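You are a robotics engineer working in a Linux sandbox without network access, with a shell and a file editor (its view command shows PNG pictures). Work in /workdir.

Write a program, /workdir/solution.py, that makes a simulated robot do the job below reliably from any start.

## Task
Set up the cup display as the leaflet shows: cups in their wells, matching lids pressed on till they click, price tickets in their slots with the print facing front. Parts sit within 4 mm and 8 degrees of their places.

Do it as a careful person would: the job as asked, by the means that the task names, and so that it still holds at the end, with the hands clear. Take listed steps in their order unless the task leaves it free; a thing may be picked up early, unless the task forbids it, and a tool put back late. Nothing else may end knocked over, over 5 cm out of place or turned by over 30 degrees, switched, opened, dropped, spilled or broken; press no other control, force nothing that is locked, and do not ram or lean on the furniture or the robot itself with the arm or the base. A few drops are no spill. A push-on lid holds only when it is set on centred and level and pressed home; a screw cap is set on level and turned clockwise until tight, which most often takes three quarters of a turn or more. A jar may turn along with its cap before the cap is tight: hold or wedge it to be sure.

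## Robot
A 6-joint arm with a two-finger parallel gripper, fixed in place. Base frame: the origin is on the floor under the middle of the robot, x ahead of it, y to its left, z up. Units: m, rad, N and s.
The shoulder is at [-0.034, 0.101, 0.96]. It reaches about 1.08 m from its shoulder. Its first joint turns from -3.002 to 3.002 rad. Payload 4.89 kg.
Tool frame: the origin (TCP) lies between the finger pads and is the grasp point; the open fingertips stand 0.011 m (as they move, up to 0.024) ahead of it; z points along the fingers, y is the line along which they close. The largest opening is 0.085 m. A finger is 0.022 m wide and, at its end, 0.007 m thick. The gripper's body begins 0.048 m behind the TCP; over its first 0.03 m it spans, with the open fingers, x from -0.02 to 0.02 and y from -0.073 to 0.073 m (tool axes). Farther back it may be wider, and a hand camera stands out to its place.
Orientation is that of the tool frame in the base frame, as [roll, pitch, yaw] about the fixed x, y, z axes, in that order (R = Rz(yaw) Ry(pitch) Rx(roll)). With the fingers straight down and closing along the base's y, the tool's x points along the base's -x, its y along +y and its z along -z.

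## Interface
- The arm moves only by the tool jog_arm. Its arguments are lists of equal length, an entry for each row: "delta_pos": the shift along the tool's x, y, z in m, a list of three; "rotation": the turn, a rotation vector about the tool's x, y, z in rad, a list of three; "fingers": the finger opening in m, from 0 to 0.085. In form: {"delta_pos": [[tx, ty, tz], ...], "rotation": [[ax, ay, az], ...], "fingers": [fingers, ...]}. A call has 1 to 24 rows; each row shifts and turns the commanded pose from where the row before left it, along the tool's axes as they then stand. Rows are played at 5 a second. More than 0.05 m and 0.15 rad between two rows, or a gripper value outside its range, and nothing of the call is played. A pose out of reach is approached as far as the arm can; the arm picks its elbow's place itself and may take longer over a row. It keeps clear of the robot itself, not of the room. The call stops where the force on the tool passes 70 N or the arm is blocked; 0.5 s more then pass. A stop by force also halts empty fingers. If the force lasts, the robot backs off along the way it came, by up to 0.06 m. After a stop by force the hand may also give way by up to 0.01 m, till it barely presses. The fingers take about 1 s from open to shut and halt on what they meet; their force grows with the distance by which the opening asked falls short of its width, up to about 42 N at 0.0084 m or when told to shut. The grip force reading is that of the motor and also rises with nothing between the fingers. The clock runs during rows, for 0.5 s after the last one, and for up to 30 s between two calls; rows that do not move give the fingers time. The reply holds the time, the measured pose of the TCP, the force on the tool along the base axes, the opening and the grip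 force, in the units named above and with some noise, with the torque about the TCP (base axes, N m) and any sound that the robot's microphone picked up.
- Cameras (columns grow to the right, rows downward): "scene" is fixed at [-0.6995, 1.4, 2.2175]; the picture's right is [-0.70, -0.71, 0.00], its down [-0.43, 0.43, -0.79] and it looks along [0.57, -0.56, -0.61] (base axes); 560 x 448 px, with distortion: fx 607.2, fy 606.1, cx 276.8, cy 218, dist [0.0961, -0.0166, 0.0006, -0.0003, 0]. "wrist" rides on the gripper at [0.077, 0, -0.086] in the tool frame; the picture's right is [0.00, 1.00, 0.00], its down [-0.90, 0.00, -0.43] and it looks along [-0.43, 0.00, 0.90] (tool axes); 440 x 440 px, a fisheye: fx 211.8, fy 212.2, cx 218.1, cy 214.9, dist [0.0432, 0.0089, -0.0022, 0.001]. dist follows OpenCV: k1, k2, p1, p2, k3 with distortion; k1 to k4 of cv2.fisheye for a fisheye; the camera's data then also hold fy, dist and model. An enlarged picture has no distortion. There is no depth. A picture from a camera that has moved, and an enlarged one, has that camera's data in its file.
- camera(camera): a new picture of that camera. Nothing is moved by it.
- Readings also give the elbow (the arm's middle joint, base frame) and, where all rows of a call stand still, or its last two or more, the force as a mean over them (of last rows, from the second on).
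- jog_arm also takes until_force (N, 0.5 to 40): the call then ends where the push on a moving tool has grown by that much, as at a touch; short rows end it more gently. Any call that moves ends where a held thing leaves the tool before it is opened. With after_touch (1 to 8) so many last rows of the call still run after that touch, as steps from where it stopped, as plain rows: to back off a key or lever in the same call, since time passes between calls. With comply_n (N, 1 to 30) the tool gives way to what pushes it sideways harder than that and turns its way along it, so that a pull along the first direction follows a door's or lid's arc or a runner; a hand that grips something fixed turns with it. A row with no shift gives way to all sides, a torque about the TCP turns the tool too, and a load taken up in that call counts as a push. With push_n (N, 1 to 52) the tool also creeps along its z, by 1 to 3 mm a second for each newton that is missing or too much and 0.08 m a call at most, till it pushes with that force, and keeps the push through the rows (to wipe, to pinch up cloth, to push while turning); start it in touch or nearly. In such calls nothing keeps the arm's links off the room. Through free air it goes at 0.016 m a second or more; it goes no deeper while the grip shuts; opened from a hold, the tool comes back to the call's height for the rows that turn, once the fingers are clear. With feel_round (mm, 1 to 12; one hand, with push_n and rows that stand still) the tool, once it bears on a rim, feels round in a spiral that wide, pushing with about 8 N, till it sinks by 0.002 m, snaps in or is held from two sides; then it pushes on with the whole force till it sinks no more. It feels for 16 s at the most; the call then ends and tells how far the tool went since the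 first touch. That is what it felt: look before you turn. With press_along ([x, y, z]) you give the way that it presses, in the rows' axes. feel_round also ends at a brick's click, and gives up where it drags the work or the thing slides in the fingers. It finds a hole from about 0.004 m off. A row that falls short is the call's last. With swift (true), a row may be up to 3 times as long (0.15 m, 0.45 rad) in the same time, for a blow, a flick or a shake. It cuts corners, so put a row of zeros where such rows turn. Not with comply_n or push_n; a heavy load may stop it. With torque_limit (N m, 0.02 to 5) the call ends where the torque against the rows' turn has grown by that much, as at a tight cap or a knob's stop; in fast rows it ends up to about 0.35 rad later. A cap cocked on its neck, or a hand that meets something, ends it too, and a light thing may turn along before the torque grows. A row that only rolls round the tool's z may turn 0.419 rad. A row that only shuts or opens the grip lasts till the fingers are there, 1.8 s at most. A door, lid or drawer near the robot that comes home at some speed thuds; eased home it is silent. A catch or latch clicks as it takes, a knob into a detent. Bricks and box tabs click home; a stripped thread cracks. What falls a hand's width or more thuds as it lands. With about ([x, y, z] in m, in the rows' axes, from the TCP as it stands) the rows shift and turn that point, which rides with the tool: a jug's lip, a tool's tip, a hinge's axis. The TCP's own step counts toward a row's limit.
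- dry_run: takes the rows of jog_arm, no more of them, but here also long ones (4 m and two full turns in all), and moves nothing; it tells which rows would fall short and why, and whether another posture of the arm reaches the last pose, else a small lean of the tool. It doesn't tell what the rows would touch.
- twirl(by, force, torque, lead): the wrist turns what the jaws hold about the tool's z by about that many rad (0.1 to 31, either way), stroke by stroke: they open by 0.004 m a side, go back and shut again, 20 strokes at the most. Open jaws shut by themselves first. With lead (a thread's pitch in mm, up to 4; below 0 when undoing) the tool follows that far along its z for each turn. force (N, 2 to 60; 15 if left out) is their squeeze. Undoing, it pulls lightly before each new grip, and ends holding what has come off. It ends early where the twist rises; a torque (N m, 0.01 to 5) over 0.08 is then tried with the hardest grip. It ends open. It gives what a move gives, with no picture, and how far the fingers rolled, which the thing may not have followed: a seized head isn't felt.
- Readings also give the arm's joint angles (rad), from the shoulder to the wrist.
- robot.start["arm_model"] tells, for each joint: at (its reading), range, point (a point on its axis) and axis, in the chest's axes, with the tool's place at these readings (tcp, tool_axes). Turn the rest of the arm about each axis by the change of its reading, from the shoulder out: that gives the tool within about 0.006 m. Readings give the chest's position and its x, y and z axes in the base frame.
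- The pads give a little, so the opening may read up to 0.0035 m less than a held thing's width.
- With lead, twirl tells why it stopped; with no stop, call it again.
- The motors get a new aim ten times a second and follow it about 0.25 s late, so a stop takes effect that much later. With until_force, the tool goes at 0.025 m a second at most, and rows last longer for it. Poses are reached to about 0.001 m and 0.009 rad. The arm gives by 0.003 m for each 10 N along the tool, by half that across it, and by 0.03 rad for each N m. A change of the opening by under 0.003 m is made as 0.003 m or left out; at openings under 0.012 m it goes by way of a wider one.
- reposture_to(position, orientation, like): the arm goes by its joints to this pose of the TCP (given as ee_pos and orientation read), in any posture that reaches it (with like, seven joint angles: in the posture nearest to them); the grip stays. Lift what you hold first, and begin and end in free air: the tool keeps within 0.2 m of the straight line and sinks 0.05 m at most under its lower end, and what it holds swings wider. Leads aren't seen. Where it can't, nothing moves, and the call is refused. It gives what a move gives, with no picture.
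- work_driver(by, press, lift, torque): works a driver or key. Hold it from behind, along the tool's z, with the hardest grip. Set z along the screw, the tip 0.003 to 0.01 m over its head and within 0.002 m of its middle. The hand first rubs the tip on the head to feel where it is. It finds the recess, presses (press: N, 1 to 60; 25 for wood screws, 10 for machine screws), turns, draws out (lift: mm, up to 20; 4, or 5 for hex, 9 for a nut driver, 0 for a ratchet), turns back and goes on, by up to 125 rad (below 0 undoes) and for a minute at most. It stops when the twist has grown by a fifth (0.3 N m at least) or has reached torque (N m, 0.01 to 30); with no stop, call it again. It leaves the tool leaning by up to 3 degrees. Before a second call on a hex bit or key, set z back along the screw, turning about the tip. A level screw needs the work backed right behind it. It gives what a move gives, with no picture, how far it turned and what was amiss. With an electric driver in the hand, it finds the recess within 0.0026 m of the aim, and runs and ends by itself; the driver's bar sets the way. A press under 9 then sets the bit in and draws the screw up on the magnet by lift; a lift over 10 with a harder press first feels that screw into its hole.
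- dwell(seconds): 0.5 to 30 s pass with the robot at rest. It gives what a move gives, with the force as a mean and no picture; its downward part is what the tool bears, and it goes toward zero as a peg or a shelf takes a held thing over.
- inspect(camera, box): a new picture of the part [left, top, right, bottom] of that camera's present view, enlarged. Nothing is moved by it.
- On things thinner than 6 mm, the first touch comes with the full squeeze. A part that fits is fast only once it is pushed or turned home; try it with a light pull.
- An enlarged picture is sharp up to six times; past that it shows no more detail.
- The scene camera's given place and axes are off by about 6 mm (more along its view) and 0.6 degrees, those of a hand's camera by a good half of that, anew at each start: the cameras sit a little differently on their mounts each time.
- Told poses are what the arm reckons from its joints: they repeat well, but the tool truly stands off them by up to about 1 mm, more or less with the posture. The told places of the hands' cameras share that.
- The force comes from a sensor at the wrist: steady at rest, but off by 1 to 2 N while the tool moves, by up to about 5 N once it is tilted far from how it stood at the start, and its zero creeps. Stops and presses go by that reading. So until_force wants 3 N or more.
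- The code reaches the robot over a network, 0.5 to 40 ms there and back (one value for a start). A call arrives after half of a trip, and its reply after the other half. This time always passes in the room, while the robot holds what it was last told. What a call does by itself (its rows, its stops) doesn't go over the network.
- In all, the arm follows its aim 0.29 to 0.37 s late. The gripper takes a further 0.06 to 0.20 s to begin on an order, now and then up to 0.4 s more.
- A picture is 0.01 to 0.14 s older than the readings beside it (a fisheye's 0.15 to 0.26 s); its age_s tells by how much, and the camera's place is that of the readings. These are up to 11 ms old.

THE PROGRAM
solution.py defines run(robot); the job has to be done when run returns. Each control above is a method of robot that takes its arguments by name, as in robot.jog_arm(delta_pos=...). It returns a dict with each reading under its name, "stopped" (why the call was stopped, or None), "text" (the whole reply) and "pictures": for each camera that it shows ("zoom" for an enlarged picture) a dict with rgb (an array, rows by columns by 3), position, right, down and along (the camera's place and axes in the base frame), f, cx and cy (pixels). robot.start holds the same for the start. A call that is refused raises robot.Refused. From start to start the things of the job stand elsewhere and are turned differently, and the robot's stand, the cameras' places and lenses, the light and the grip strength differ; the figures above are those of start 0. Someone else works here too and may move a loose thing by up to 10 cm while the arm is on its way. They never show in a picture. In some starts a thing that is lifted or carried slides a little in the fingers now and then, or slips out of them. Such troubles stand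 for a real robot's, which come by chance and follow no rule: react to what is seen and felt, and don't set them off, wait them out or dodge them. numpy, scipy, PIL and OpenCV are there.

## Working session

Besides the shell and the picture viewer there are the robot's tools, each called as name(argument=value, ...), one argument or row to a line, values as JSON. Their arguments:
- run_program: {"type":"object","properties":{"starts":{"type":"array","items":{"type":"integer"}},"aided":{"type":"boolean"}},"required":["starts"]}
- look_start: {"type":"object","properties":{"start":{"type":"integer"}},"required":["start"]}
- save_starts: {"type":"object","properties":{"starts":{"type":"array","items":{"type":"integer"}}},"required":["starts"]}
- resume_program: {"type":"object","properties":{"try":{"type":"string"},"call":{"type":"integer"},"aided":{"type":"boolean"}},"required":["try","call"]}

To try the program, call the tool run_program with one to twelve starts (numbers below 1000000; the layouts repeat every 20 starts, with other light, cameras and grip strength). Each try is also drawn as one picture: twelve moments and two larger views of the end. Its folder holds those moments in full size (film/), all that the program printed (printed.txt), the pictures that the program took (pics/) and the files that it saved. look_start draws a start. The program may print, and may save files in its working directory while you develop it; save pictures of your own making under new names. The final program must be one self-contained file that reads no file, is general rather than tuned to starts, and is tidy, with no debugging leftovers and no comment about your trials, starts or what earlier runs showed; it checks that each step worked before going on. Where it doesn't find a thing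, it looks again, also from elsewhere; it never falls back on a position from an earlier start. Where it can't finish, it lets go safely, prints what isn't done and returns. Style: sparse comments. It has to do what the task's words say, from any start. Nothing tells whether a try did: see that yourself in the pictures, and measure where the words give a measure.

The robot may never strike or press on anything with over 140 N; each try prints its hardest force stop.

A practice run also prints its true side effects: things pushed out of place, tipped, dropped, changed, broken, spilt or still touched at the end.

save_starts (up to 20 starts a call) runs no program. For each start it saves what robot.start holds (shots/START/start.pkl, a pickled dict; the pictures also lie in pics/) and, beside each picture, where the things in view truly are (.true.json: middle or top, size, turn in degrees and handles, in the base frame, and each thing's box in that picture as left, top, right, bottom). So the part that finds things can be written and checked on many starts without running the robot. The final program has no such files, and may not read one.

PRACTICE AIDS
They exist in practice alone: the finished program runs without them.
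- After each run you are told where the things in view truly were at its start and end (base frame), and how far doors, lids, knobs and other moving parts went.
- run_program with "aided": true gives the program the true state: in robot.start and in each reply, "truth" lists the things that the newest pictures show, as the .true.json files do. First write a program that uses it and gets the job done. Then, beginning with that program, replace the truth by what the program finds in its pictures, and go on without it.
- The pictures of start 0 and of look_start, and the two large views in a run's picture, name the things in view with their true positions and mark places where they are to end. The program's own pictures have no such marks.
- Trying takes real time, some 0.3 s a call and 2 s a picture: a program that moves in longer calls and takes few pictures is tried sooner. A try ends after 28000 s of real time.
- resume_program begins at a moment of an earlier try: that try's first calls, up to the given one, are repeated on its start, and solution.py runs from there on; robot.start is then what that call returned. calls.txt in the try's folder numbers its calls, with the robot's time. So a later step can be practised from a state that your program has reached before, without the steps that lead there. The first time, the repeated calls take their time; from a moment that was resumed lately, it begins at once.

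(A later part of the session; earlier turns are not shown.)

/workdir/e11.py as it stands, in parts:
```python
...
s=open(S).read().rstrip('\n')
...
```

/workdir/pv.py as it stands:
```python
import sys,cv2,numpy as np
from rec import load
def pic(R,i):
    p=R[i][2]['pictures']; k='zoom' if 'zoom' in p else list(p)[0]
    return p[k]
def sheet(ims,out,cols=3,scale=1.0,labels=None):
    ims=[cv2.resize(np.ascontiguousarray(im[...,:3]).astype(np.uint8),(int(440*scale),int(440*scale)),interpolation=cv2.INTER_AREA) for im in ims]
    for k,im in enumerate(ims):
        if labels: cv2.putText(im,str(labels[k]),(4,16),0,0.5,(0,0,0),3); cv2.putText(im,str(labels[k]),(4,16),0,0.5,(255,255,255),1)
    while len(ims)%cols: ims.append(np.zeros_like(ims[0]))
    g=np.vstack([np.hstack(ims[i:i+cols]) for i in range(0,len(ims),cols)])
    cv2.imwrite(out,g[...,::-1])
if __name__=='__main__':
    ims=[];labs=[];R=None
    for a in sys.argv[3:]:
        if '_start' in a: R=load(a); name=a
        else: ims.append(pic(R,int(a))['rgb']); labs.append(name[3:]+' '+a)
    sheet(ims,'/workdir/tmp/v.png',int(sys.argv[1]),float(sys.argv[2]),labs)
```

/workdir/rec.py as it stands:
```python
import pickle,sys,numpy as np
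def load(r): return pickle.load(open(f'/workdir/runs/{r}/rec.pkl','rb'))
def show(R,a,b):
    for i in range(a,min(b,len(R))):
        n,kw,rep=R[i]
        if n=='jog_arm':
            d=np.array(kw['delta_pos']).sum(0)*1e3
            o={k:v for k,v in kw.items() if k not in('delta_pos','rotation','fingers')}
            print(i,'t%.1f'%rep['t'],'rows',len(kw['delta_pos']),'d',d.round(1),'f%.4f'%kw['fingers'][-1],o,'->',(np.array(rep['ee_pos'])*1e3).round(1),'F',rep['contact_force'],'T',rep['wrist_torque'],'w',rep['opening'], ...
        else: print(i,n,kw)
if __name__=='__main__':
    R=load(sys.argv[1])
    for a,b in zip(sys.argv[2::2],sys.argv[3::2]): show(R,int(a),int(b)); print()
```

run_program(
  starts=[108,109,110,111,112,113,114,115,116,117,118,119],
)

```text
start 108: the program ran to its end; ended at 505 s after 505 calls; force stops 0; side effects: none; picture: runs/035_start108/film.png
truly, at the start (base frame, m): yellow cup middle [0.605, 0.44, 0.749], turned -90.0 degrees; red cup middle [0.52, 0.357, 0.752], turned -90.0 degrees; green cup middle [0.69, 0.357, 0.754], turned -90.0 degrees; orange cup middle [0.52, 0.44, 0.757], turned -90.0 degrees; blue cup middle [0.69, 0.44, 0.76], turned -90.0 degrees; purple cup middle [0.605, 0.357, 0.762], turned -90.0 degrees; yellow price ticket middle [0.517, 0.115, 0.752], turned -90.0 degrees; red price ticket middle [0.517, -0.016, 0.752], turned -90.0 degrees; green price ticket middle [0.517, 0.245, 0.752], turned -90.0 degrees; orange price ticket middle [0.517, -0.081, 0.752], turned -90.0 degrees; blue price ticket middle [0.517, 0.049, 0.752], turned -90.0 degrees; purple price ticket middle [0.517, 0.18, 0.752], turned -90.0 degrees; yellow lid middle [0.515, -0.278, 0.737], turned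 -90.0 degrees; red lid middle [0.689, -0.278, 0.737], turned -90.0 degrees; green lid middle [0.602, -0.193, 0.737], turned -90.0 degrees; orange lid middle [0.689, -0.193, 0.737], turned -90.0 degrees
truly, at the end (base frame, m): yellow cup middle [0.67, 0.251, 0.771], turned -90.0 degrees; red cup middle [0.672, 0.183, 0.774], turned -90.0 degrees; green cup middle [0.671, 0.116, 0.776], turned -90.0 degrees; orange cup middle [0.67, 0.048, 0.779], turned -90.0 degrees; blue cup middle [0.67, -0.019, 0.782], turned -91.0 degrees; purple cup middle [0.672, -0.088, 0.784], turned -89.0 degrees; yellow price ticket middle [0.601, 0.251, 0.755], turned -90.0 degrees; red price ticket middle [0.601, 0.183, 0.755], turned -90.0 degrees; green price ticket middle [0.601, 0.116, 0.755], turned -90.0 degrees; orange price ticket middle [0.601, 0.048, 0.755], turned -90.0 degrees; blue price ticket middle [0.601, -0.019, 0.755], turned -90.0 degrees; purple price ticket middle [0.601, -0.087, 0.755], turned -90.0 degrees; yellow lid middle [0.67, 0.251, 0.787], turned -90.0 degrees; red lid middle [0.672, 0.183, 0.792], turned -70.0 degrees; green lid middle [0.671, 0.116, 0.797], turned -89.0 degrees; orange lid middle [0.67, 0.048, 0.803], turned -130.0 degrees
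The display is set up.

start 109: the program ran to its end; ended at 489 s after 496 calls; force stops 0; side effects: none; picture: runs/035_start109/film.png
truly, at the start (base frame, m): yellow cup middle [0.655, 0.49, 0.749], turned -90.0 degrees; red cup middle [0.569, 0.388, 0.752], turned -157.0 degrees; green cup middle [0.74, 0.407, 0.754], turned -90.0 degrees; orange cup middle [0.58, 0.508, 0.757], turned -117.0 degrees; blue cup middle [0.74, 0.49, 0.76], turned -90.0 degrees; purple cup middle [0.655, 0.407, 0.762], turned -90.0 degrees; yellow price ticket middle [0.567, 0.165, 0.752], turned -90.0 degrees; red price ticket middle [0.567, 0.034, 0.752], turned -90.0 degrees; green price ticket middle [0.567, 0.295, 0.752], turned -90.0 degrees; orange price ticket middle [0.567, -0.031, 0.752], turned -90.0 degrees; blue price ticket middle [0.567, 0.099, 0.752], turned -90.0 degrees; purple price ticket middle [0.567, 0.23, 0.752], turned -90.0 degrees; yellow lid middle [0.582, -0.241, 0.737], turned 166.0 degrees; red lid middle [0.739, -0.228, 0.737], turned -90.0 degrees; green lid middle [0.652, -0.143, 0.737], turned -90.0 degrees; orange lid middle [0.739, -0.143, 0.737], turned -90.0 degrees
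truly, at the end (base frame, m): yellow cup middle [0.722, 0.303, 0.771], turned -90.0 degrees; red cup middle [0.721, 0.235, 0.774], turned -157.0 degrees; green cup middle [0.722, 0.166, 0.776], turned -90.0 degrees; orange cup middle [0.721, 0.099, 0.779], turned -116.0 degrees; blue cup middle [0.721, 0.031, 0.782], turned -90.0 degrees; purple cup middle [0.722, -0.037, 0.784], turned -90.0 degrees; yellow price ticket middle [0.651, 0.302, 0.755], turned -90.0 degrees; red price ticket middle [0.651, 0.234, 0.755], turned -90.0 degrees; green price ticket middle [0.651, 0.166, 0.755], turned -90.0 degrees; orange price ticket middle [0.651, 0.099, 0.755], turned -90.0 degrees; blue price ticket middle [0.651, 0.031, 0.755], turned -90.0 degrees; purple price ticket middle [0.651, -0.037, 0.755], turned -90.0 degrees; yellow lid middle [0.722, 0.303, 0.787], turned 166.0 degrees; red lid middle [0.721, 0.235, 0.792], turned -60.0 degrees; green lid middle [0.722, 0.166, 0.797], turned -90.0 degrees; orange lid middle [0.721, 0.099, 0.803], turned -139.0 degrees
The display is set up.

start 110: the program ran to its end; ended at 522 s after 499 calls; force stops 0; side effects: none; picture: runs/035_start110/film.png
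truly, at the start (base frame, m): yellow cup middle [0.545, 0.33, 0.749], turned -72.0 degrees; red cup middle [0.47, 0.257, 0.752], turned -90.0 degrees; green cup middle [0.64, 0.257, 0.754], turned -90.0 degrees; orange cup middle [0.47, 0.34, 0.757], turned -90.0 degrees; blue cup middle [0.64, 0.34, 0.76], turned -90.0 degrees; purple cup middle [0.555, 0.257, 0.762], turned -90.0 degrees; yellow price ticket middle [0.467, 0.015, 0.752], turned -90.0 degrees; red price ticket middle [0.467, -0.116, 0.752], turned -90.0 degrees; green price ticket middle [0.467, 0.145, 0.752], turned -90.0 degrees; orange price ticket middle [0.467, -0.181, 0.752], turned -90.0 degrees; blue price ticket middle [0.467, -0.051, 0.752], turned -90.0 degrees; purple price ticket middle [0.467, 0.08, 0.752], turned -90.0 degrees; yellow lid middle [0.465, -0.378, 0.737], turned -90.0 degrees; red lid middle [0.639, -0.378, 0.737], turned -90.0 degrees; green lid middle [0.552, -0.293, 0.737], turned -90.0 degrees; orange lid middle [0.639, -0.293, 0.737], turned -90.0 degrees
truly, at the end (base frame, m): yellow cup middle [0.62, 0.153, 0.771], turned -73.0 degrees; red cup middle [0.62, 0.083, 0.774], turned -89.0 degrees; green cup middle [0.621, 0.017, 0.776], turned -88.0 degrees; orange cup middle [0.62, -0.052, 0.779], turned -90.0 degrees; blue cup middle [0.62, -0.119, 0.782], turned -90.0 degrees; purple cup middle [0.622, -0.187, 0.784], turned -89.0 degrees; yellow price ticket middle [0.551, 0.152, 0.755], turned -90.0 degrees; red price ticket middle [0.551, 0.084, 0.755], turned -90.0 degrees; green price ticket middle [0.551, 0.016, 0.755], turned -90.0 degrees; orange price ticket middle [0.552, -0.052, 0.755], turned -90.0 degrees; blue price ticket middle [0.551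, -0.12, 0.755], turned -90.0 degrees; purple price ticket middle [0.551, -0.187, 0.755], turned -90.0 degrees; yellow lid middle [0.62, 0.153, 0.787], turned -90.0 degrees; red lid middle [0.62, 0.083, 0.792], turned -60.0 degrees; green lid middle [0.621, 0.017, 0.797], turned -90.0 degrees; orange lid middle [0.62, -0.052, 0.803], turned -130.0 degrees
The display is set up.

start 111: the program ran to its end; ended at 498 s after 516 calls; force stops 0; side effects: none; picture: runs/035_start111/film.png
truly, at the start (base frame, m): yellow cup middle [0.705, 0.49, 0.749], turned -90.0 degrees; red cup middle [0.637, 0.407, 0.752], turned -27.0 degrees; green cup middle [0.79, 0.407, 0.754], turned -90.0 degrees; orange cup middle [0.62, 0.49, 0.757], turned -90.0 degrees; blue cup middle [0.79, 0.49, 0.76], turned -90.0 degrees; purple cup middle [0.705, 0.407, 0.762], turned -90.0 degrees; yellow price ticket middle [0.617, 0.165, 0.752], turned -90.0 degrees; red price ticket middle [0.617, 0.034, 0.752], turned -90.0 degrees; green price ticket middle [0.617, 0.295, 0.752], turned -90.0 degrees; orange price ticket middle [0.617, -0.031, 0.752], turned -90.0 degrees; blue price ticket middle [0.617, 0.099, 0.752], turned -90.0 degrees; purple price ticket middle [0.617, 0.23, 0.752], turned -90.0 degrees; yellow lid middle [0.597, -0.247, 0.737], turned 138.0 degrees; red lid middle [0.789, -0.228, 0.737], turned -90.0 degrees; green lid middle [0.702, -0.143, 0.737], turned -90.0 degrees; orange lid middle [0.789, -0.143, 0.737], turned -90.0 degrees
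truly, at the end (base frame, m): yellow cup middle [0.772, 0.302, 0.771], turned -90.0 degrees; red cup middle [0.772, 0.234, 0.774], turned -15.0 degrees; green cup middle [0.771, 0.166, 0.776], turned -90.0 degrees; orange cup middle [0.771, 0.098, 0.779], turned -90.0 degrees; blue cup middle [0.77, 0.03, 0.782], turned -90.0 degrees; purple cup middle [0.772, -0.038, 0.784], turned -91.0 degrees; yellow price ticket middle [0.701, 0.301, 0.755], turned -90.0 degrees; red price ticket middle [0.701, 0.233, 0.755], turned -90.0 degrees; green price ticket middle [0.701, 0.166, 0.755], turned -90.0 degrees; orange price ticket middle [0.701, 0.098, 0.755], turned -90.0 degrees; blue price ticket middle [0.701, 0.03, 0.755], turned -90.0 degrees; purple price ticket middle [0.701, -0.037, 0.755], turned -90.0 degrees; yellow lid middle [0.772, 0.302, 0.787], turned 58.0 degrees; red lid middle [0.772, 0.234, 0.792], turned -71.0 degrees; green lid middle [0.771, 0.166, 0.797], turned -89.0 degrees; orange lid middle [0.771, 0.098, 0.803], turned -130.0 degrees
red cup: the way was cut short: stopped in row 5: the held thing left the tool; the commanded pose is now the measured one
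The display is set up.

start 112: the program ran to its end; ended at 590 s after 622 calls; force stops 0; side effects: none; picture: runs/035_start112/film.png
truly, at the start (base frame, m): yellow cup middle [0.555, 0.39, 0.749], turned -90.0 degrees; red cup middle [0.47, 0.307, 0.752], turned -90.0 degrees; green cup middle [0.64, 0.307, 0.754], turned -90.0 degrees; orange cup middle [0.47, 0.39, 0.757], turned -90.0 degrees; blue cup middle [0.64, 0.39, 0.76], turned -90.0 degrees; purple cup middle [0.555, 0.307, 0.762], turned -90.0 degrees; yellow price ticket middle [0.467, 0.065, 0.752], turned -90.0 degrees; red price ticket middle [0.467, -0.066, 0.752], turned -90.0 degrees; green price ticket middle [0.467, 0.195, 0.752], turned -90.0 degrees; orange price ticket middle [0.467, -0.131, 0.752], turned -90.0 degrees; blue price ticket middle [0.467, -0.001, 0.752], turned -90.0 degrees; purple price ticket middle [0.467, 0.13, 0.752], turned -90.0 degrees; yellow lid middle [0.479, -0.341, 0.737], turned -34.0 degrees; red lid middle [0.639, -0.328, 0.737], turned -90.0 degrees; green lid middle [0.538, -0.247, 0.737], turned 5.0 degrees; orange lid middle [0.639, -0.243, 0.737], turned -90.0 degrees
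truly, at the end (base frame, m): yellow cup middle [0.622, 0.202, 0.771], turned -86.0 degrees; red cup middle [0.621, 0.134, 0.774], turned -90.0 degrees; green cup middle [0.62, 0.066, 0.776], turned -89.0 degrees; orange cup middle [0.621, -0.002, 0.779], turned -92.0 degrees; blue cup middle [0.622, -0.07, 0.782], turned -90.0 degrees; purple cup middle [0.622, -0.138, 0.784], turned -90.0 degrees; yellow price ticket middle [0.551, 0.202, 0.755], turned -90.0 degrees; red price ticket middle [0.551, 0.134, 0.755], turned -90.0 degrees; green price ticket middle [0.551, 0.066, 0.755], turned -90.0 degrees; orange price ticket middle [0.551, -0.001, 0.755], turned -90.0 degrees; blue price ticket middle [0.551, -0.07, 0.755], turned -90.0 degrees; purple price ticket middle [0.551, -0.138, 0.755], turned -90.0 degrees; yellow lid middle [0.622, 0.202, 0.787], turned -34.0 degrees; red lid middle [0.621, 0.134, 0.792], turned -71.0 degrees; green lid middle [0.62, 0.066, 0.797], turned 6.0 degrees; orange lid middle [0.621, -0.002, 0.803], turned -121.0 degrees
purple ticket: the way was cut short: stopped in row 4: the held thing left the tool; the commanded pose is now the measured one
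The display is set up.

start 113: the program ran to its end; ended at 514 s after 509 calls; force stops 0; side effects: none; picture: runs/035_start113/film.png
truly, at the start (base frame, m): yellow cup middle [0.755, 0.49, 0.749], turned -90.0 degrees; red cup middle [0.67, 0.407, 0.752], turned -90.0 degrees; green cup middle [0.84, 0.407, 0.754], turned -90.0 degrees; orange cup middle [0.67, 0.49, 0.757], turned -90.0 degrees; blue cup middle [0.84, 0.49, 0.76], turned -90.0 degrees; purple cup middle [0.755, 0.407, 0.762], turned -90.0 degrees; yellow price ticket middle [0.667, 0.165, 0.752], turned -90.0 degrees; red price ticket middle [0.667, 0.034, 0.752], turned -90.0 degrees; green price ticket middle [0.667, 0.295, 0.752], turned -90.0 degrees; orange price ticket middle [0.667, -0.031, 0.752], turned -90.0 degrees; blue price ticket middle [0.667, 0.099, 0.752], turned -90.0 degrees; purple price ticket middle [0.667, 0.23, 0.752], turned -90.0 degrees; yellow lid middle [0.665, -0.228, 0.737], turned -90.0 degrees; red lid middle [0.839, -0.228, 0.737], turned -90.0 degrees; green lid middle [0.752, -0.143, 0.737], turned -90.0 degrees; orange lid middle [0.839, -0.143, 0.737], turned -90.0 degrees
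truly, at the end (base frame, m): yellow cup middle [0.82, 0.302, 0.771], turned -90.0 degrees; red cup middle [0.82, 0.234, 0.774], turned -90.0 degrees; green cup middle [0.82, 0.166, 0.776], turned -89.0 degrees; orange cup middle [0.821, 0.098, 0.779], turned -89.0 degrees; blue cup middle [0.821, 0.031, 0.782], turned -71.0 degrees; purple cup middle [0.822, -0.038, 0.784], turned -89.0 degrees; yellow price ticket middle [0.751, 0.302, 0.755], turned -90.0 degrees; red price ticket middle [0.751, 0.234, 0.755], turned -90.0 degrees; green price ticket middle [0.751, 0.166, 0.755], turned -90.0 degrees; orange price ticket middle [0.751, 0.098, 0.755], turned -90.0 degrees; blue price ticket middle [0.751, 0.031, 0.755], turned -90.0 degrees; purple price ticket middle [0.751, -0.038, 0.755], turned -90.0 degrees; yellow lid middle [0.82, 0.302, 0.787], turned -90.0 degrees; red lid middle [0.82, 0.234, 0.792], turned -70.0 degrees; green lid middle [0.82, 0.166, 0.797], turned -89.0 degrees; orange lid middle [0.821, 0.098, 0.803], turned -130.0 degrees
The display is set up.

start 114: the program ran to its end; ended at 489 s after 503 calls; force stops 0; side effects: none; picture: runs/035_start114/film.png
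truly, at the start (base frame, m): yellow cup middle [0.655, 0.44, 0.749], turned -90.0 degrees; red cup middle [0.57, 0.357, 0.752], turned -90.0 degrees; green cup middle [0.74, 0.357, 0.754], turned -90.0 degrees; orange cup middle [0.57, 0.44, 0.757], turned -90.0 degrees; blue cup middle [0.745, 0.459, 0.76], turned -104.0 degrees; purple cup middle [0.655, 0.357, 0.762], turned -90.0 degrees; yellow price ticket middle [0.567, 0.115, 0.752], turned -90.0 degrees; red price ticket middle [0.567, -0.016, 0.752], turned -90.0 degrees; green price ticket middle [0.567, 0.245, 0.752], turned -90.0 degrees; orange price ticket middle [0.567, -0.081, 0.752], turned -90.0 degrees; blue price ticket middle [0.567, 0.049, 0.752], turned -90.0 degrees; purple price ticket middle [0.567, 0.18, 0.752], turned -90.0 degrees; yellow lid middle [0.569, -0.293, 0.737], turned -168.0 degrees; red lid middle [0.739, -0.278, 0.737], turned -90.0 degrees; green lid middle [0.652, -0.193, 0.737], turned -90.0 degrees; orange lid middle [0.739, -0.193, 0.737], turned -90.0 degrees
truly, at the end (base frame, m): yellow cup middle [0.721, 0.251, 0.771], turned -90.0 degrees; red cup middle [0.721, 0.183, 0.774], turned -92.0 degrees; green cup middle [0.72, 0.116, 0.776], turned -89.0 degrees; orange cup middle [0.721, 0.049, 0.779], turned -89.0 degrees; blue cup middle [0.721, -0.019, 0.782], turned -104.0 degrees; purple cup middle [0.722, -0.087, 0.784], turned -91.0 degrees; yellow price ticket middle [0.651, 0.252, 0.755], turned -90.0 degrees; red price ticket middle [0.651, 0.184, 0.755], turned -90.0 degrees; green price ticket middle [0.651, 0.116, 0.755], turned -90.0 degrees; orange price ticket middle [0.651, 0.048, 0.755], turned -90.0 degrees; blue price ticket middle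 [0.651, -0.019, 0.755], turned -90.0 degrees; purple price ticket middle [0.651, -0.087, 0.755], turned -90.0 degrees; yellow lid middle [0.721, 0.251, 0.787], turned -168.0 degrees; red lid middle [0.721, 0.183, 0.792], turned -55.0 degrees; green lid middle [0.72, 0.116, 0.797], turned -79.0 degrees; orange lid middle [0.721, 0.049, 0.803], turned -129.0 degrees
The display is set up.

start 115: the program ran to its end; ended at 516 s after 515 calls; force stops 0; side effects: none; picture: runs/035_start115/film.png
truly, at the start (base frame, m): yellow cup middle [0.74, 0.347, 0.749], turned 1.0 degrees; red cup middle [0.67, 0.257, 0.752], turned -90.0 degrees; green cup middle [0.84, 0.257, 0.754], turned -90.0 degrees; orange cup middle [0.67, 0.34, 0.757], turned -90.0 degrees; blue cup middle [0.84, 0.34, 0.76], turned -90.0 degrees; purple cup middle [0.755, 0.257, 0.762], turned -90.0 degrees; yellow price ticket middle [0.667, 0.015, 0.752], turned -90.0 degrees; red price ticket middle [0.667, -0.116, 0.752], turned -90.0 degrees; green price ticket middle [0.667, 0.145, 0.752], turned -90.0 degrees; orange price ticket middle [0.667, -0.181, 0.752], turned -90.0 degrees; blue price ticket middle [0.667, -0.051, 0.752], turned -90.0 degrees; purple price ticket middle [0.667, 0.08, 0.752], turned -90.0 degrees; yellow lid middle [0.681, -0.374, 0.737], turned 92.0 degrees; red lid middle [0.839, -0.378, 0.737], turned -90.0 degrees; green lid middle [0.752, -0.293, 0.737], turned -90.0 degrees; orange lid middle [0.839, -0.293, 0.737], turned -90.0 degrees
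truly, at the end (base frame, m): red cup middle [0.82, 0.084, 0.774], turned -90.0 degrees; green cup middle [0.82, 0.015, 0.776], turned -90.0 degrees; orange cup middle [0.821, -0.051, 0.779], turned -90.0 degrees; blue cup middle [0.821, -0.119, 0.782], turned -90.0 degrees; purple cup middle [0.822, -0.187, 0.784], turned -91.0 degrees; yellow price ticket middle [0.751, 0.151, 0.755], turned -90.0 degrees; red price ticket middle [0.751, 0.084, 0.755], turned -90.0 degrees; green price ticket middle [0.751, 0.017, 0.755], turned -90.0 degrees; orange price ticket middle [0.751, -0.052, 0.755], turned -90.0 degrees; blue price ticket middle [0.751, -0.12, 0.755], turned -90.0 degrees; purple price ticket middle [0.751, -0.188, 0.755], turned -90.0 degrees; yellow lid middle [0.82, 0.152, 0.787], turned 102.0 degrees; red lid middle [0.82, 0.084, 0.792], turned -59.0 degrees; green lid middle [0.82, 0.015, 0.797], turned -90.0 degrees; orange lid middle [0.821, -0.051, 0.803], turned -124.0 degrees; blue lid middle [0.821, -0.119, 0.808], turned -90.0 degrees
The display is set up.

start 116: the program ran to its end; ended at 496 s after 496 calls; force stops 0; side effects: none; picture: runs/035_start116/film.png
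truly, at the start (base frame, m): yellow cup middle [0.705, 0.44, 0.749], turned -90.0 degrees; red cup middle [0.62, 0.357, 0.752], turned -90.0 degrees; green cup middle [0.79, 0.357, 0.754], turned -90.0 degrees; orange cup middle [0.62, 0.44, 0.757], turned -90.0 degrees; blue cup middle [0.782, 0.46, 0.76], turned -69.0 degrees; purple cup middle [0.705, 0.357, 0.762], turned -90.0 degrees; yellow price ticket middle [0.617, 0.115, 0.752], turned -90.0 degrees; red price ticket middle [0.617, -0.016, 0.752], turned -90.0 degrees; green price ticket middle [0.617, 0.245, 0.752], turned -90.0 degrees; orange price ticket middle [0.617, -0.081, 0.752], turned -90.0 degrees; blue price ticket middle [0.617, 0.049, 0.752], turned -90.0 degrees; purple price ticket middle [0.617, 0.18, 0.752], turned -90.0 degrees; yellow lid middle [0.637, -0.285, 0.737], turned 86.0 degrees; red lid middle [0.789, -0.278, 0.737], turned -90.0 degrees; green lid middle [0.715, -0.189, 0.737], turned -99.0 degrees; orange lid middle [0.789, -0.193, 0.737], turned -90.0 degrees
truly, at the end (base frame, m): red cup middle [0.771, 0.183, 0.774], turned -90.0 degrees; green cup middle [0.771, 0.116, 0.776], turned -90.0 degrees; orange cup middle [0.771, 0.048, 0.779], turned -90.0 degrees; blue cup middle [0.77, -0.02, 0.782], turned -70.0 degrees; purple cup middle [0.772, -0.087, 0.784], turned -89.0 degrees; yellow price ticket middle [0.701, 0.252, 0.755], turned -90.0 degrees; red price ticket middle [0.701, 0.184, 0.755], turned -90.0 degrees; green price ticket middle [0.701, 0.117, 0.755], turned -90.0 degrees; orange price ticket middle [0.701, 0.048, 0.755], turned -90.0 degrees; blue price ticket middle [0.701, -0.02, 0.755], turned -90.0 degrees; purple price ticket middle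 [0.701, -0.087, 0.755], turned -90.0 degrees; yellow lid middle [0.77, 0.251, 0.787], turned 86.0 degrees; red lid middle [0.771, 0.183, 0.792], turned -60.0 degrees; green lid middle [0.771, 0.116, 0.797], turned -99.0 degrees; orange lid middle [0.771, 0.048, 0.803], turned -130.0 degrees; blue lid middle [0.77, -0.02, 0.808], turned -90.0 degrees
The display is set up.

start 117: the program ran to its end; ended at 492 s after 505 calls; force stops 0; side effects: none; picture: runs/035_start117/film.png
truly, at the start (base frame, m): yellow cup middle [0.76, 0.426, 0.749], turned -90.0 degrees; red cup middle [0.67, 0.357, 0.752], turned -90.0 degrees; green cup middle [0.84, 0.357, 0.754], turned -90.0 degrees; orange cup middle [0.67, 0.44, 0.757], turned -90.0 degrees; blue cup middle [0.84, 0.44, 0.76], turned -90.0 degrees; purple cup middle [0.755, 0.357, 0.762], turned -90.0 degrees; yellow price ticket middle [0.667, 0.115, 0.752], turned -90.0 degrees; red price ticket middle [0.667, -0.016, 0.752], turned -90.0 degrees; green price ticket middle [0.667, 0.245, 0.752], turned -90.0 degrees; orange price ticket middle [0.667, -0.081, 0.752], turned -90.0 degrees; blue price ticket middle [0.667, 0.049, 0.752], turned -90.0 degrees; purple price ticket middle [0.667, 0.18, 0.752], turned -90.0 degrees; yellow lid middle [0.665, -0.278, 0.737], turned -90.0 degrees; red lid middle [0.839, -0.278, 0.737], turned -90.0 degrees; green lid middle [0.752, -0.193, 0.737], turned -90.0 degrees; orange lid middle [0.839, -0.193, 0.737], turned -90.0 degrees
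truly, at the end (base frame, m): yellow cup middle [0.821, 0.252, 0.771], turned -90.0 degrees; red cup middle [0.822, 0.183, 0.774], turned -90.0 degrees; green cup middle [0.821, 0.116, 0.776], turned -89.0 degrees; orange cup middle [0.82, 0.049, 0.779], turned -89.0 degrees; blue cup middle [0.82, -0.02, 0.782], turned -89.0 degrees; purple cup middle [0.822, -0.088, 0.784], turned -89.0 degrees; yellow price ticket middle [0.751, 0.252, 0.755], turned -90.0 degrees; red price ticket middle [0.751, 0.185, 0.755], turned -90.0 degrees; green price ticket middle [0.751, 0.116, 0.755], turned -90.0 degrees; orange price ticket middle [0.751, 0.047, 0.755], turned -90.0 degrees; blue price ticket middle [0.751, -0.019, 0.755], turned -90.0 degrees; purple price ticket middle [0.751, -0.087, 0.755], turned -90.0 degrees; yellow lid middle [0.821, 0.252, 0.787], turned -90.0 degrees; red lid middle [0.822, 0.183, 0.792], turned -59.0 degrees; green lid middle [0.821, 0.116, 0.797], turned -90.0 degrees; orange lid middle [0.82, 0.049, 0.803], turned -130.0 degrees
The display is set up.

start 118: the program ran to its end; ended at 546 s after 555 calls; force stops 0; side effects: none; picture: runs/035_start118/film.png
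truly, at the start (base frame, m): yellow cup middle [0.555, 0.44, 0.749], turned -90.0 degrees; red cup middle [0.471, 0.342, 0.752], turned 103.0 degrees; green cup middle [0.64, 0.357, 0.754], turned -90.0 degrees; orange cup middle [0.47, 0.44, 0.757], turned -90.0 degrees; blue cup middle [0.64, 0.44, 0.76], turned -90.0 degrees; purple cup middle [0.555, 0.357, 0.762], turned -90.0 degrees; yellow price ticket middle [0.467, 0.115, 0.752], turned -90.0 degrees; red price ticket middle [0.467, -0.016, 0.752], turned -90.0 degrees; green price ticket middle [0.467, 0.245, 0.752], turned -90.0 degrees; orange price ticket middle [0.467, -0.081, 0.752], turned -90.0 degrees; blue price ticket middle [0.467, 0.049, 0.752], turned -90.0 degrees; purple price ticket middle [0.467, 0.18, 0.752], turned -90.0 degrees; yellow lid middle [0.465, -0.278, 0.737], turned -90.0 degrees; red lid middle [0.639, -0.278, 0.737], turned -90.0 degrees; green lid middle [0.552, -0.193, 0.737], turned -90.0 degrees; orange lid middle [0.639, -0.193, 0.737], turned -90.0 degrees
truly, at the end (base frame, m): yellow cup middle [0.622, 0.252, 0.771], turned -90.0 degrees; red cup middle [0.622, 0.184, 0.774], turned 104.0 degrees; green cup middle [0.622, 0.116, 0.776], turned -90.0 degrees; orange cup middle [0.621, 0.049, 0.779], turned -90.0 degrees; blue cup middle [0.621, -0.019, 0.782], turned -91.0 degrees; purple cup middle [0.622, -0.088, 0.784], turned -81.0 degrees; yellow price ticket middle [0.551, 0.252, 0.755], turned -90.0 degrees; red price ticket middle [0.551, 0.184, 0.755], turned -90.0 degrees; green price ticket middle [0.551, 0.116, 0.755], turned -90.0 degrees; orange price ticket middle [0.551, 0.049, 0.755], turned -90.0 degrees; blue price ticket middle [0.551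, -0.019, 0.755], turned -90.0 degrees; purple price ticket middle [0.551, -0.087, 0.755], turned -90.0 degrees; yellow lid middle [0.622, 0.252, 0.787], turned -90.0 degrees; red lid middle [0.622, 0.184, 0.792], turned -70.0 degrees; green lid middle [0.622, 0.116, 0.797], turned -89.0 degrees; orange lid middle [0.621, 0.049, 0.803], turned -129.0 degrees
red ticket: the way was cut short: stopped in row 4: the held thing left the tool; the commanded pose is now the measured one
The display is set up.

start 119: the program ran to its end; ended at 506 s after 497 calls; force stops 0; side effects: none; picture: runs/035_start119/film.png
truly, at the start (base frame, m): yellow cup middle [0.74, 0.432, 0.749], turned 8.0 degrees; red cup middle [0.687, 0.33, 0.752], turned -138.0 degrees; green cup middle [0.83, 0.342, 0.754], turned 105.0 degrees; orange cup middle [0.67, 0.44, 0.757], turned -90.0 degrees; blue cup middle [0.834, 0.421, 0.76], turned 8.0 degrees; purple cup middle [0.755, 0.357, 0.762], turned -90.0 degrees; yellow price ticket middle [0.667, 0.115, 0.752], turned -90.0 degrees; red price ticket middle [0.667, -0.016, 0.752], turned -90.0 degrees; green price ticket middle [0.667, 0.245, 0.752], turned -90.0 degrees; orange price ticket middle [0.667, -0.081, 0.752], turned -90.0 degrees; blue price ticket middle [0.667, 0.049, 0.752], turned -90.0 degrees; purple price ticket middle [0.667, 0.18, 0.752], turned -90.0 degrees; yellow lid middle [0.665, -0.278, 0.737], turned -90.0 degrees; red lid middle [0.839, -0.278, 0.737], turned -90.0 degrees; green lid middle [0.752, -0.193, 0.737], turned -90.0 degrees; orange lid middle [0.839, -0.193, 0.737], turned -90.0 degrees
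truly, at the end (base frame, m): yellow cup middle [0.82, 0.251, 0.771], turned 20.0 degrees; red cup middle [0.821, 0.184, 0.774], turned -137.0 degrees; green cup middle [0.821, 0.117, 0.776], turned 105.0 degrees; orange cup middle [0.82, 0.049, 0.779], turned -89.0 degrees; blue cup middle [0.821, -0.019, 0.782], turned 8.0 degrees; purple cup middle [0.822, -0.087, 0.784], turned -83.0 degrees; yellow price ticket middle [0.751, 0.253, 0.755], turned -90.0 degrees; red price ticket middle [0.751, 0.184, 0.755], turned -90.0 degrees; green price ticket middle [0.751, 0.116, 0.755], turned -90.0 degrees; orange price ticket middle [0.751, 0.049, 0.755], turned -90.0 degrees; blue price ticket middle [0.751, -0.019, 0.755], turned -90.0 degrees; purple price ticket middle [0.751, -0.087, 0.755], turned -90.0 degrees; yellow lid middle [0.82, 0.251, 0.787], turned -90.0 degrees; red lid middle [0.821, 0.184, 0.792], turned -60.0 degrees; green lid middle [0.821, 0.117, 0.797], turned -90.0 degrees; orange lid middle [0.82, 0.048, 0.803], turned -129.0 degrees
The display is set up.
```

```bash
cd /workdir && ls runs/035_start108 runs/035_start108/film; ls runs/035_start108/pics | tail -8; tail -8 runs/035_start108/calls.txt | cut -c1-200
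```

```text
runs/035_start108:
calls.txt
film
film.png
pics
printed.txt
solution.py

runs/035_start108/film:
00_0s.png
01_27s.png
02_49s.png
03_79s.png
04_105s.png
05_134s.png
06_167s.png
07_209s.png
08_259s.png
09_343s.png
10_423s.png
11_505s.png
539_zoom.json
539_zoom.png
542_zoom.json
542_zoom.png
545_zoom.json
545_zoom.png
548_zoom.json
548_zoom.png
498 499.0 s dry_run
499 500.9 s jog_arm
500 500.9 s inspect
501 501.1 s dry_run
502 502.9 s jog_arm
503 502.9 s inspect
504 503.1 s dry_run
505 504.9 s jog_arm
```

View /workdir/runs/035_start112/film.png

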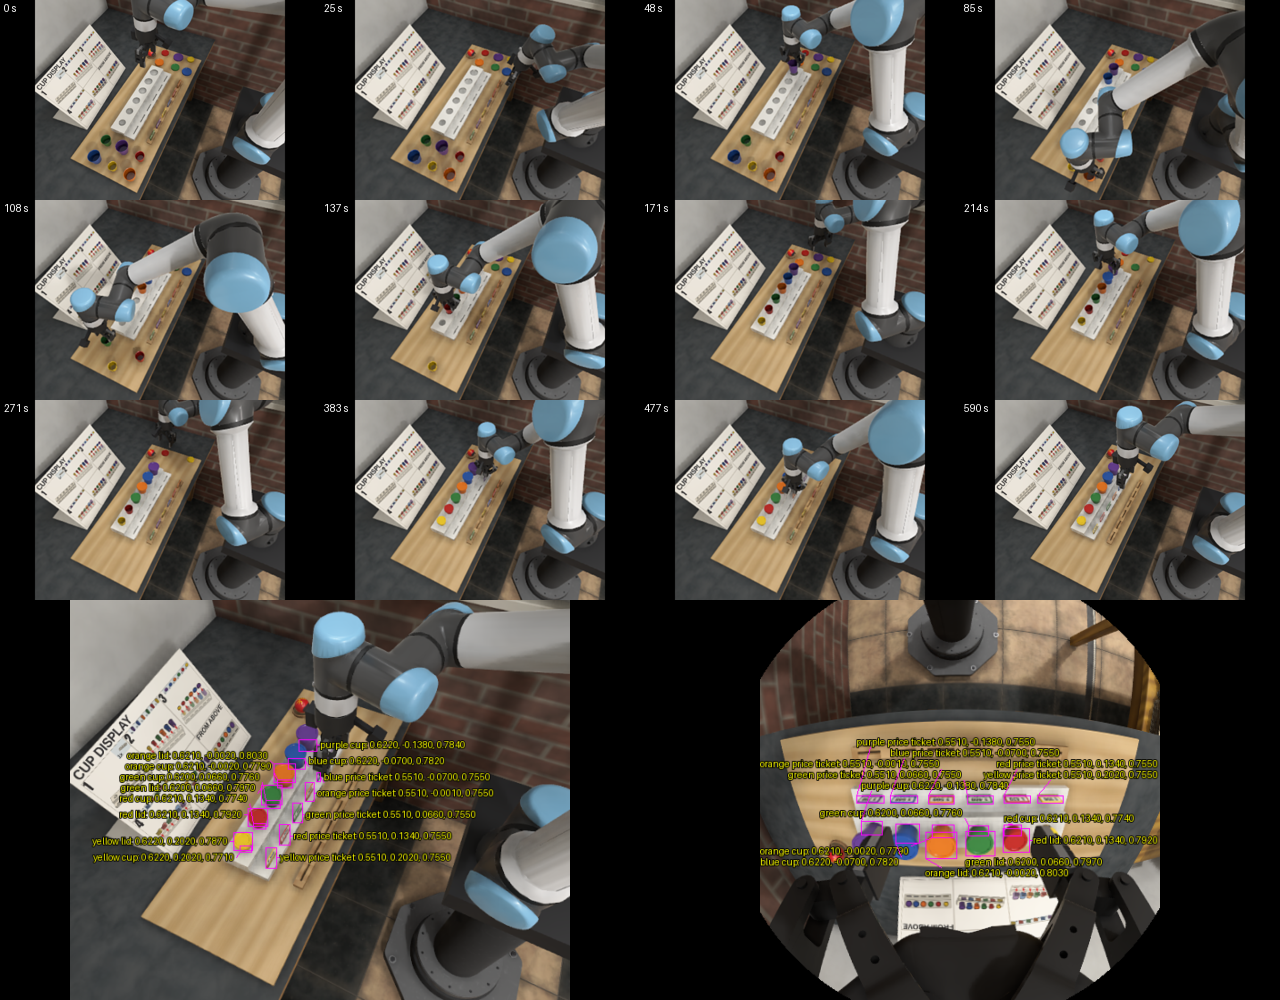

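```bash
cd /workdir && cat > t39.py <<'EOF'
import sys,glob,cv2,numpy as np
from pv import sheet
ims=[];labs=[]
for d in sorted(glob.glob('runs/%s_start*'%sys.argv[1])):
    f=sorted(glob.glob(d+'/pics/*_zoom.png'),key=lambda s:int(s.split('/')[-1].split('_')[0]))[-1]
    ims.append(cv2.imread(f)[::-1,::-1,::-1]); labs.append(d.split('_')[-1])
sheet(ims,'tmp/v.png',4,0.9,labs)
EOF
python3 t39.py 035
```

```text
(no output)
```

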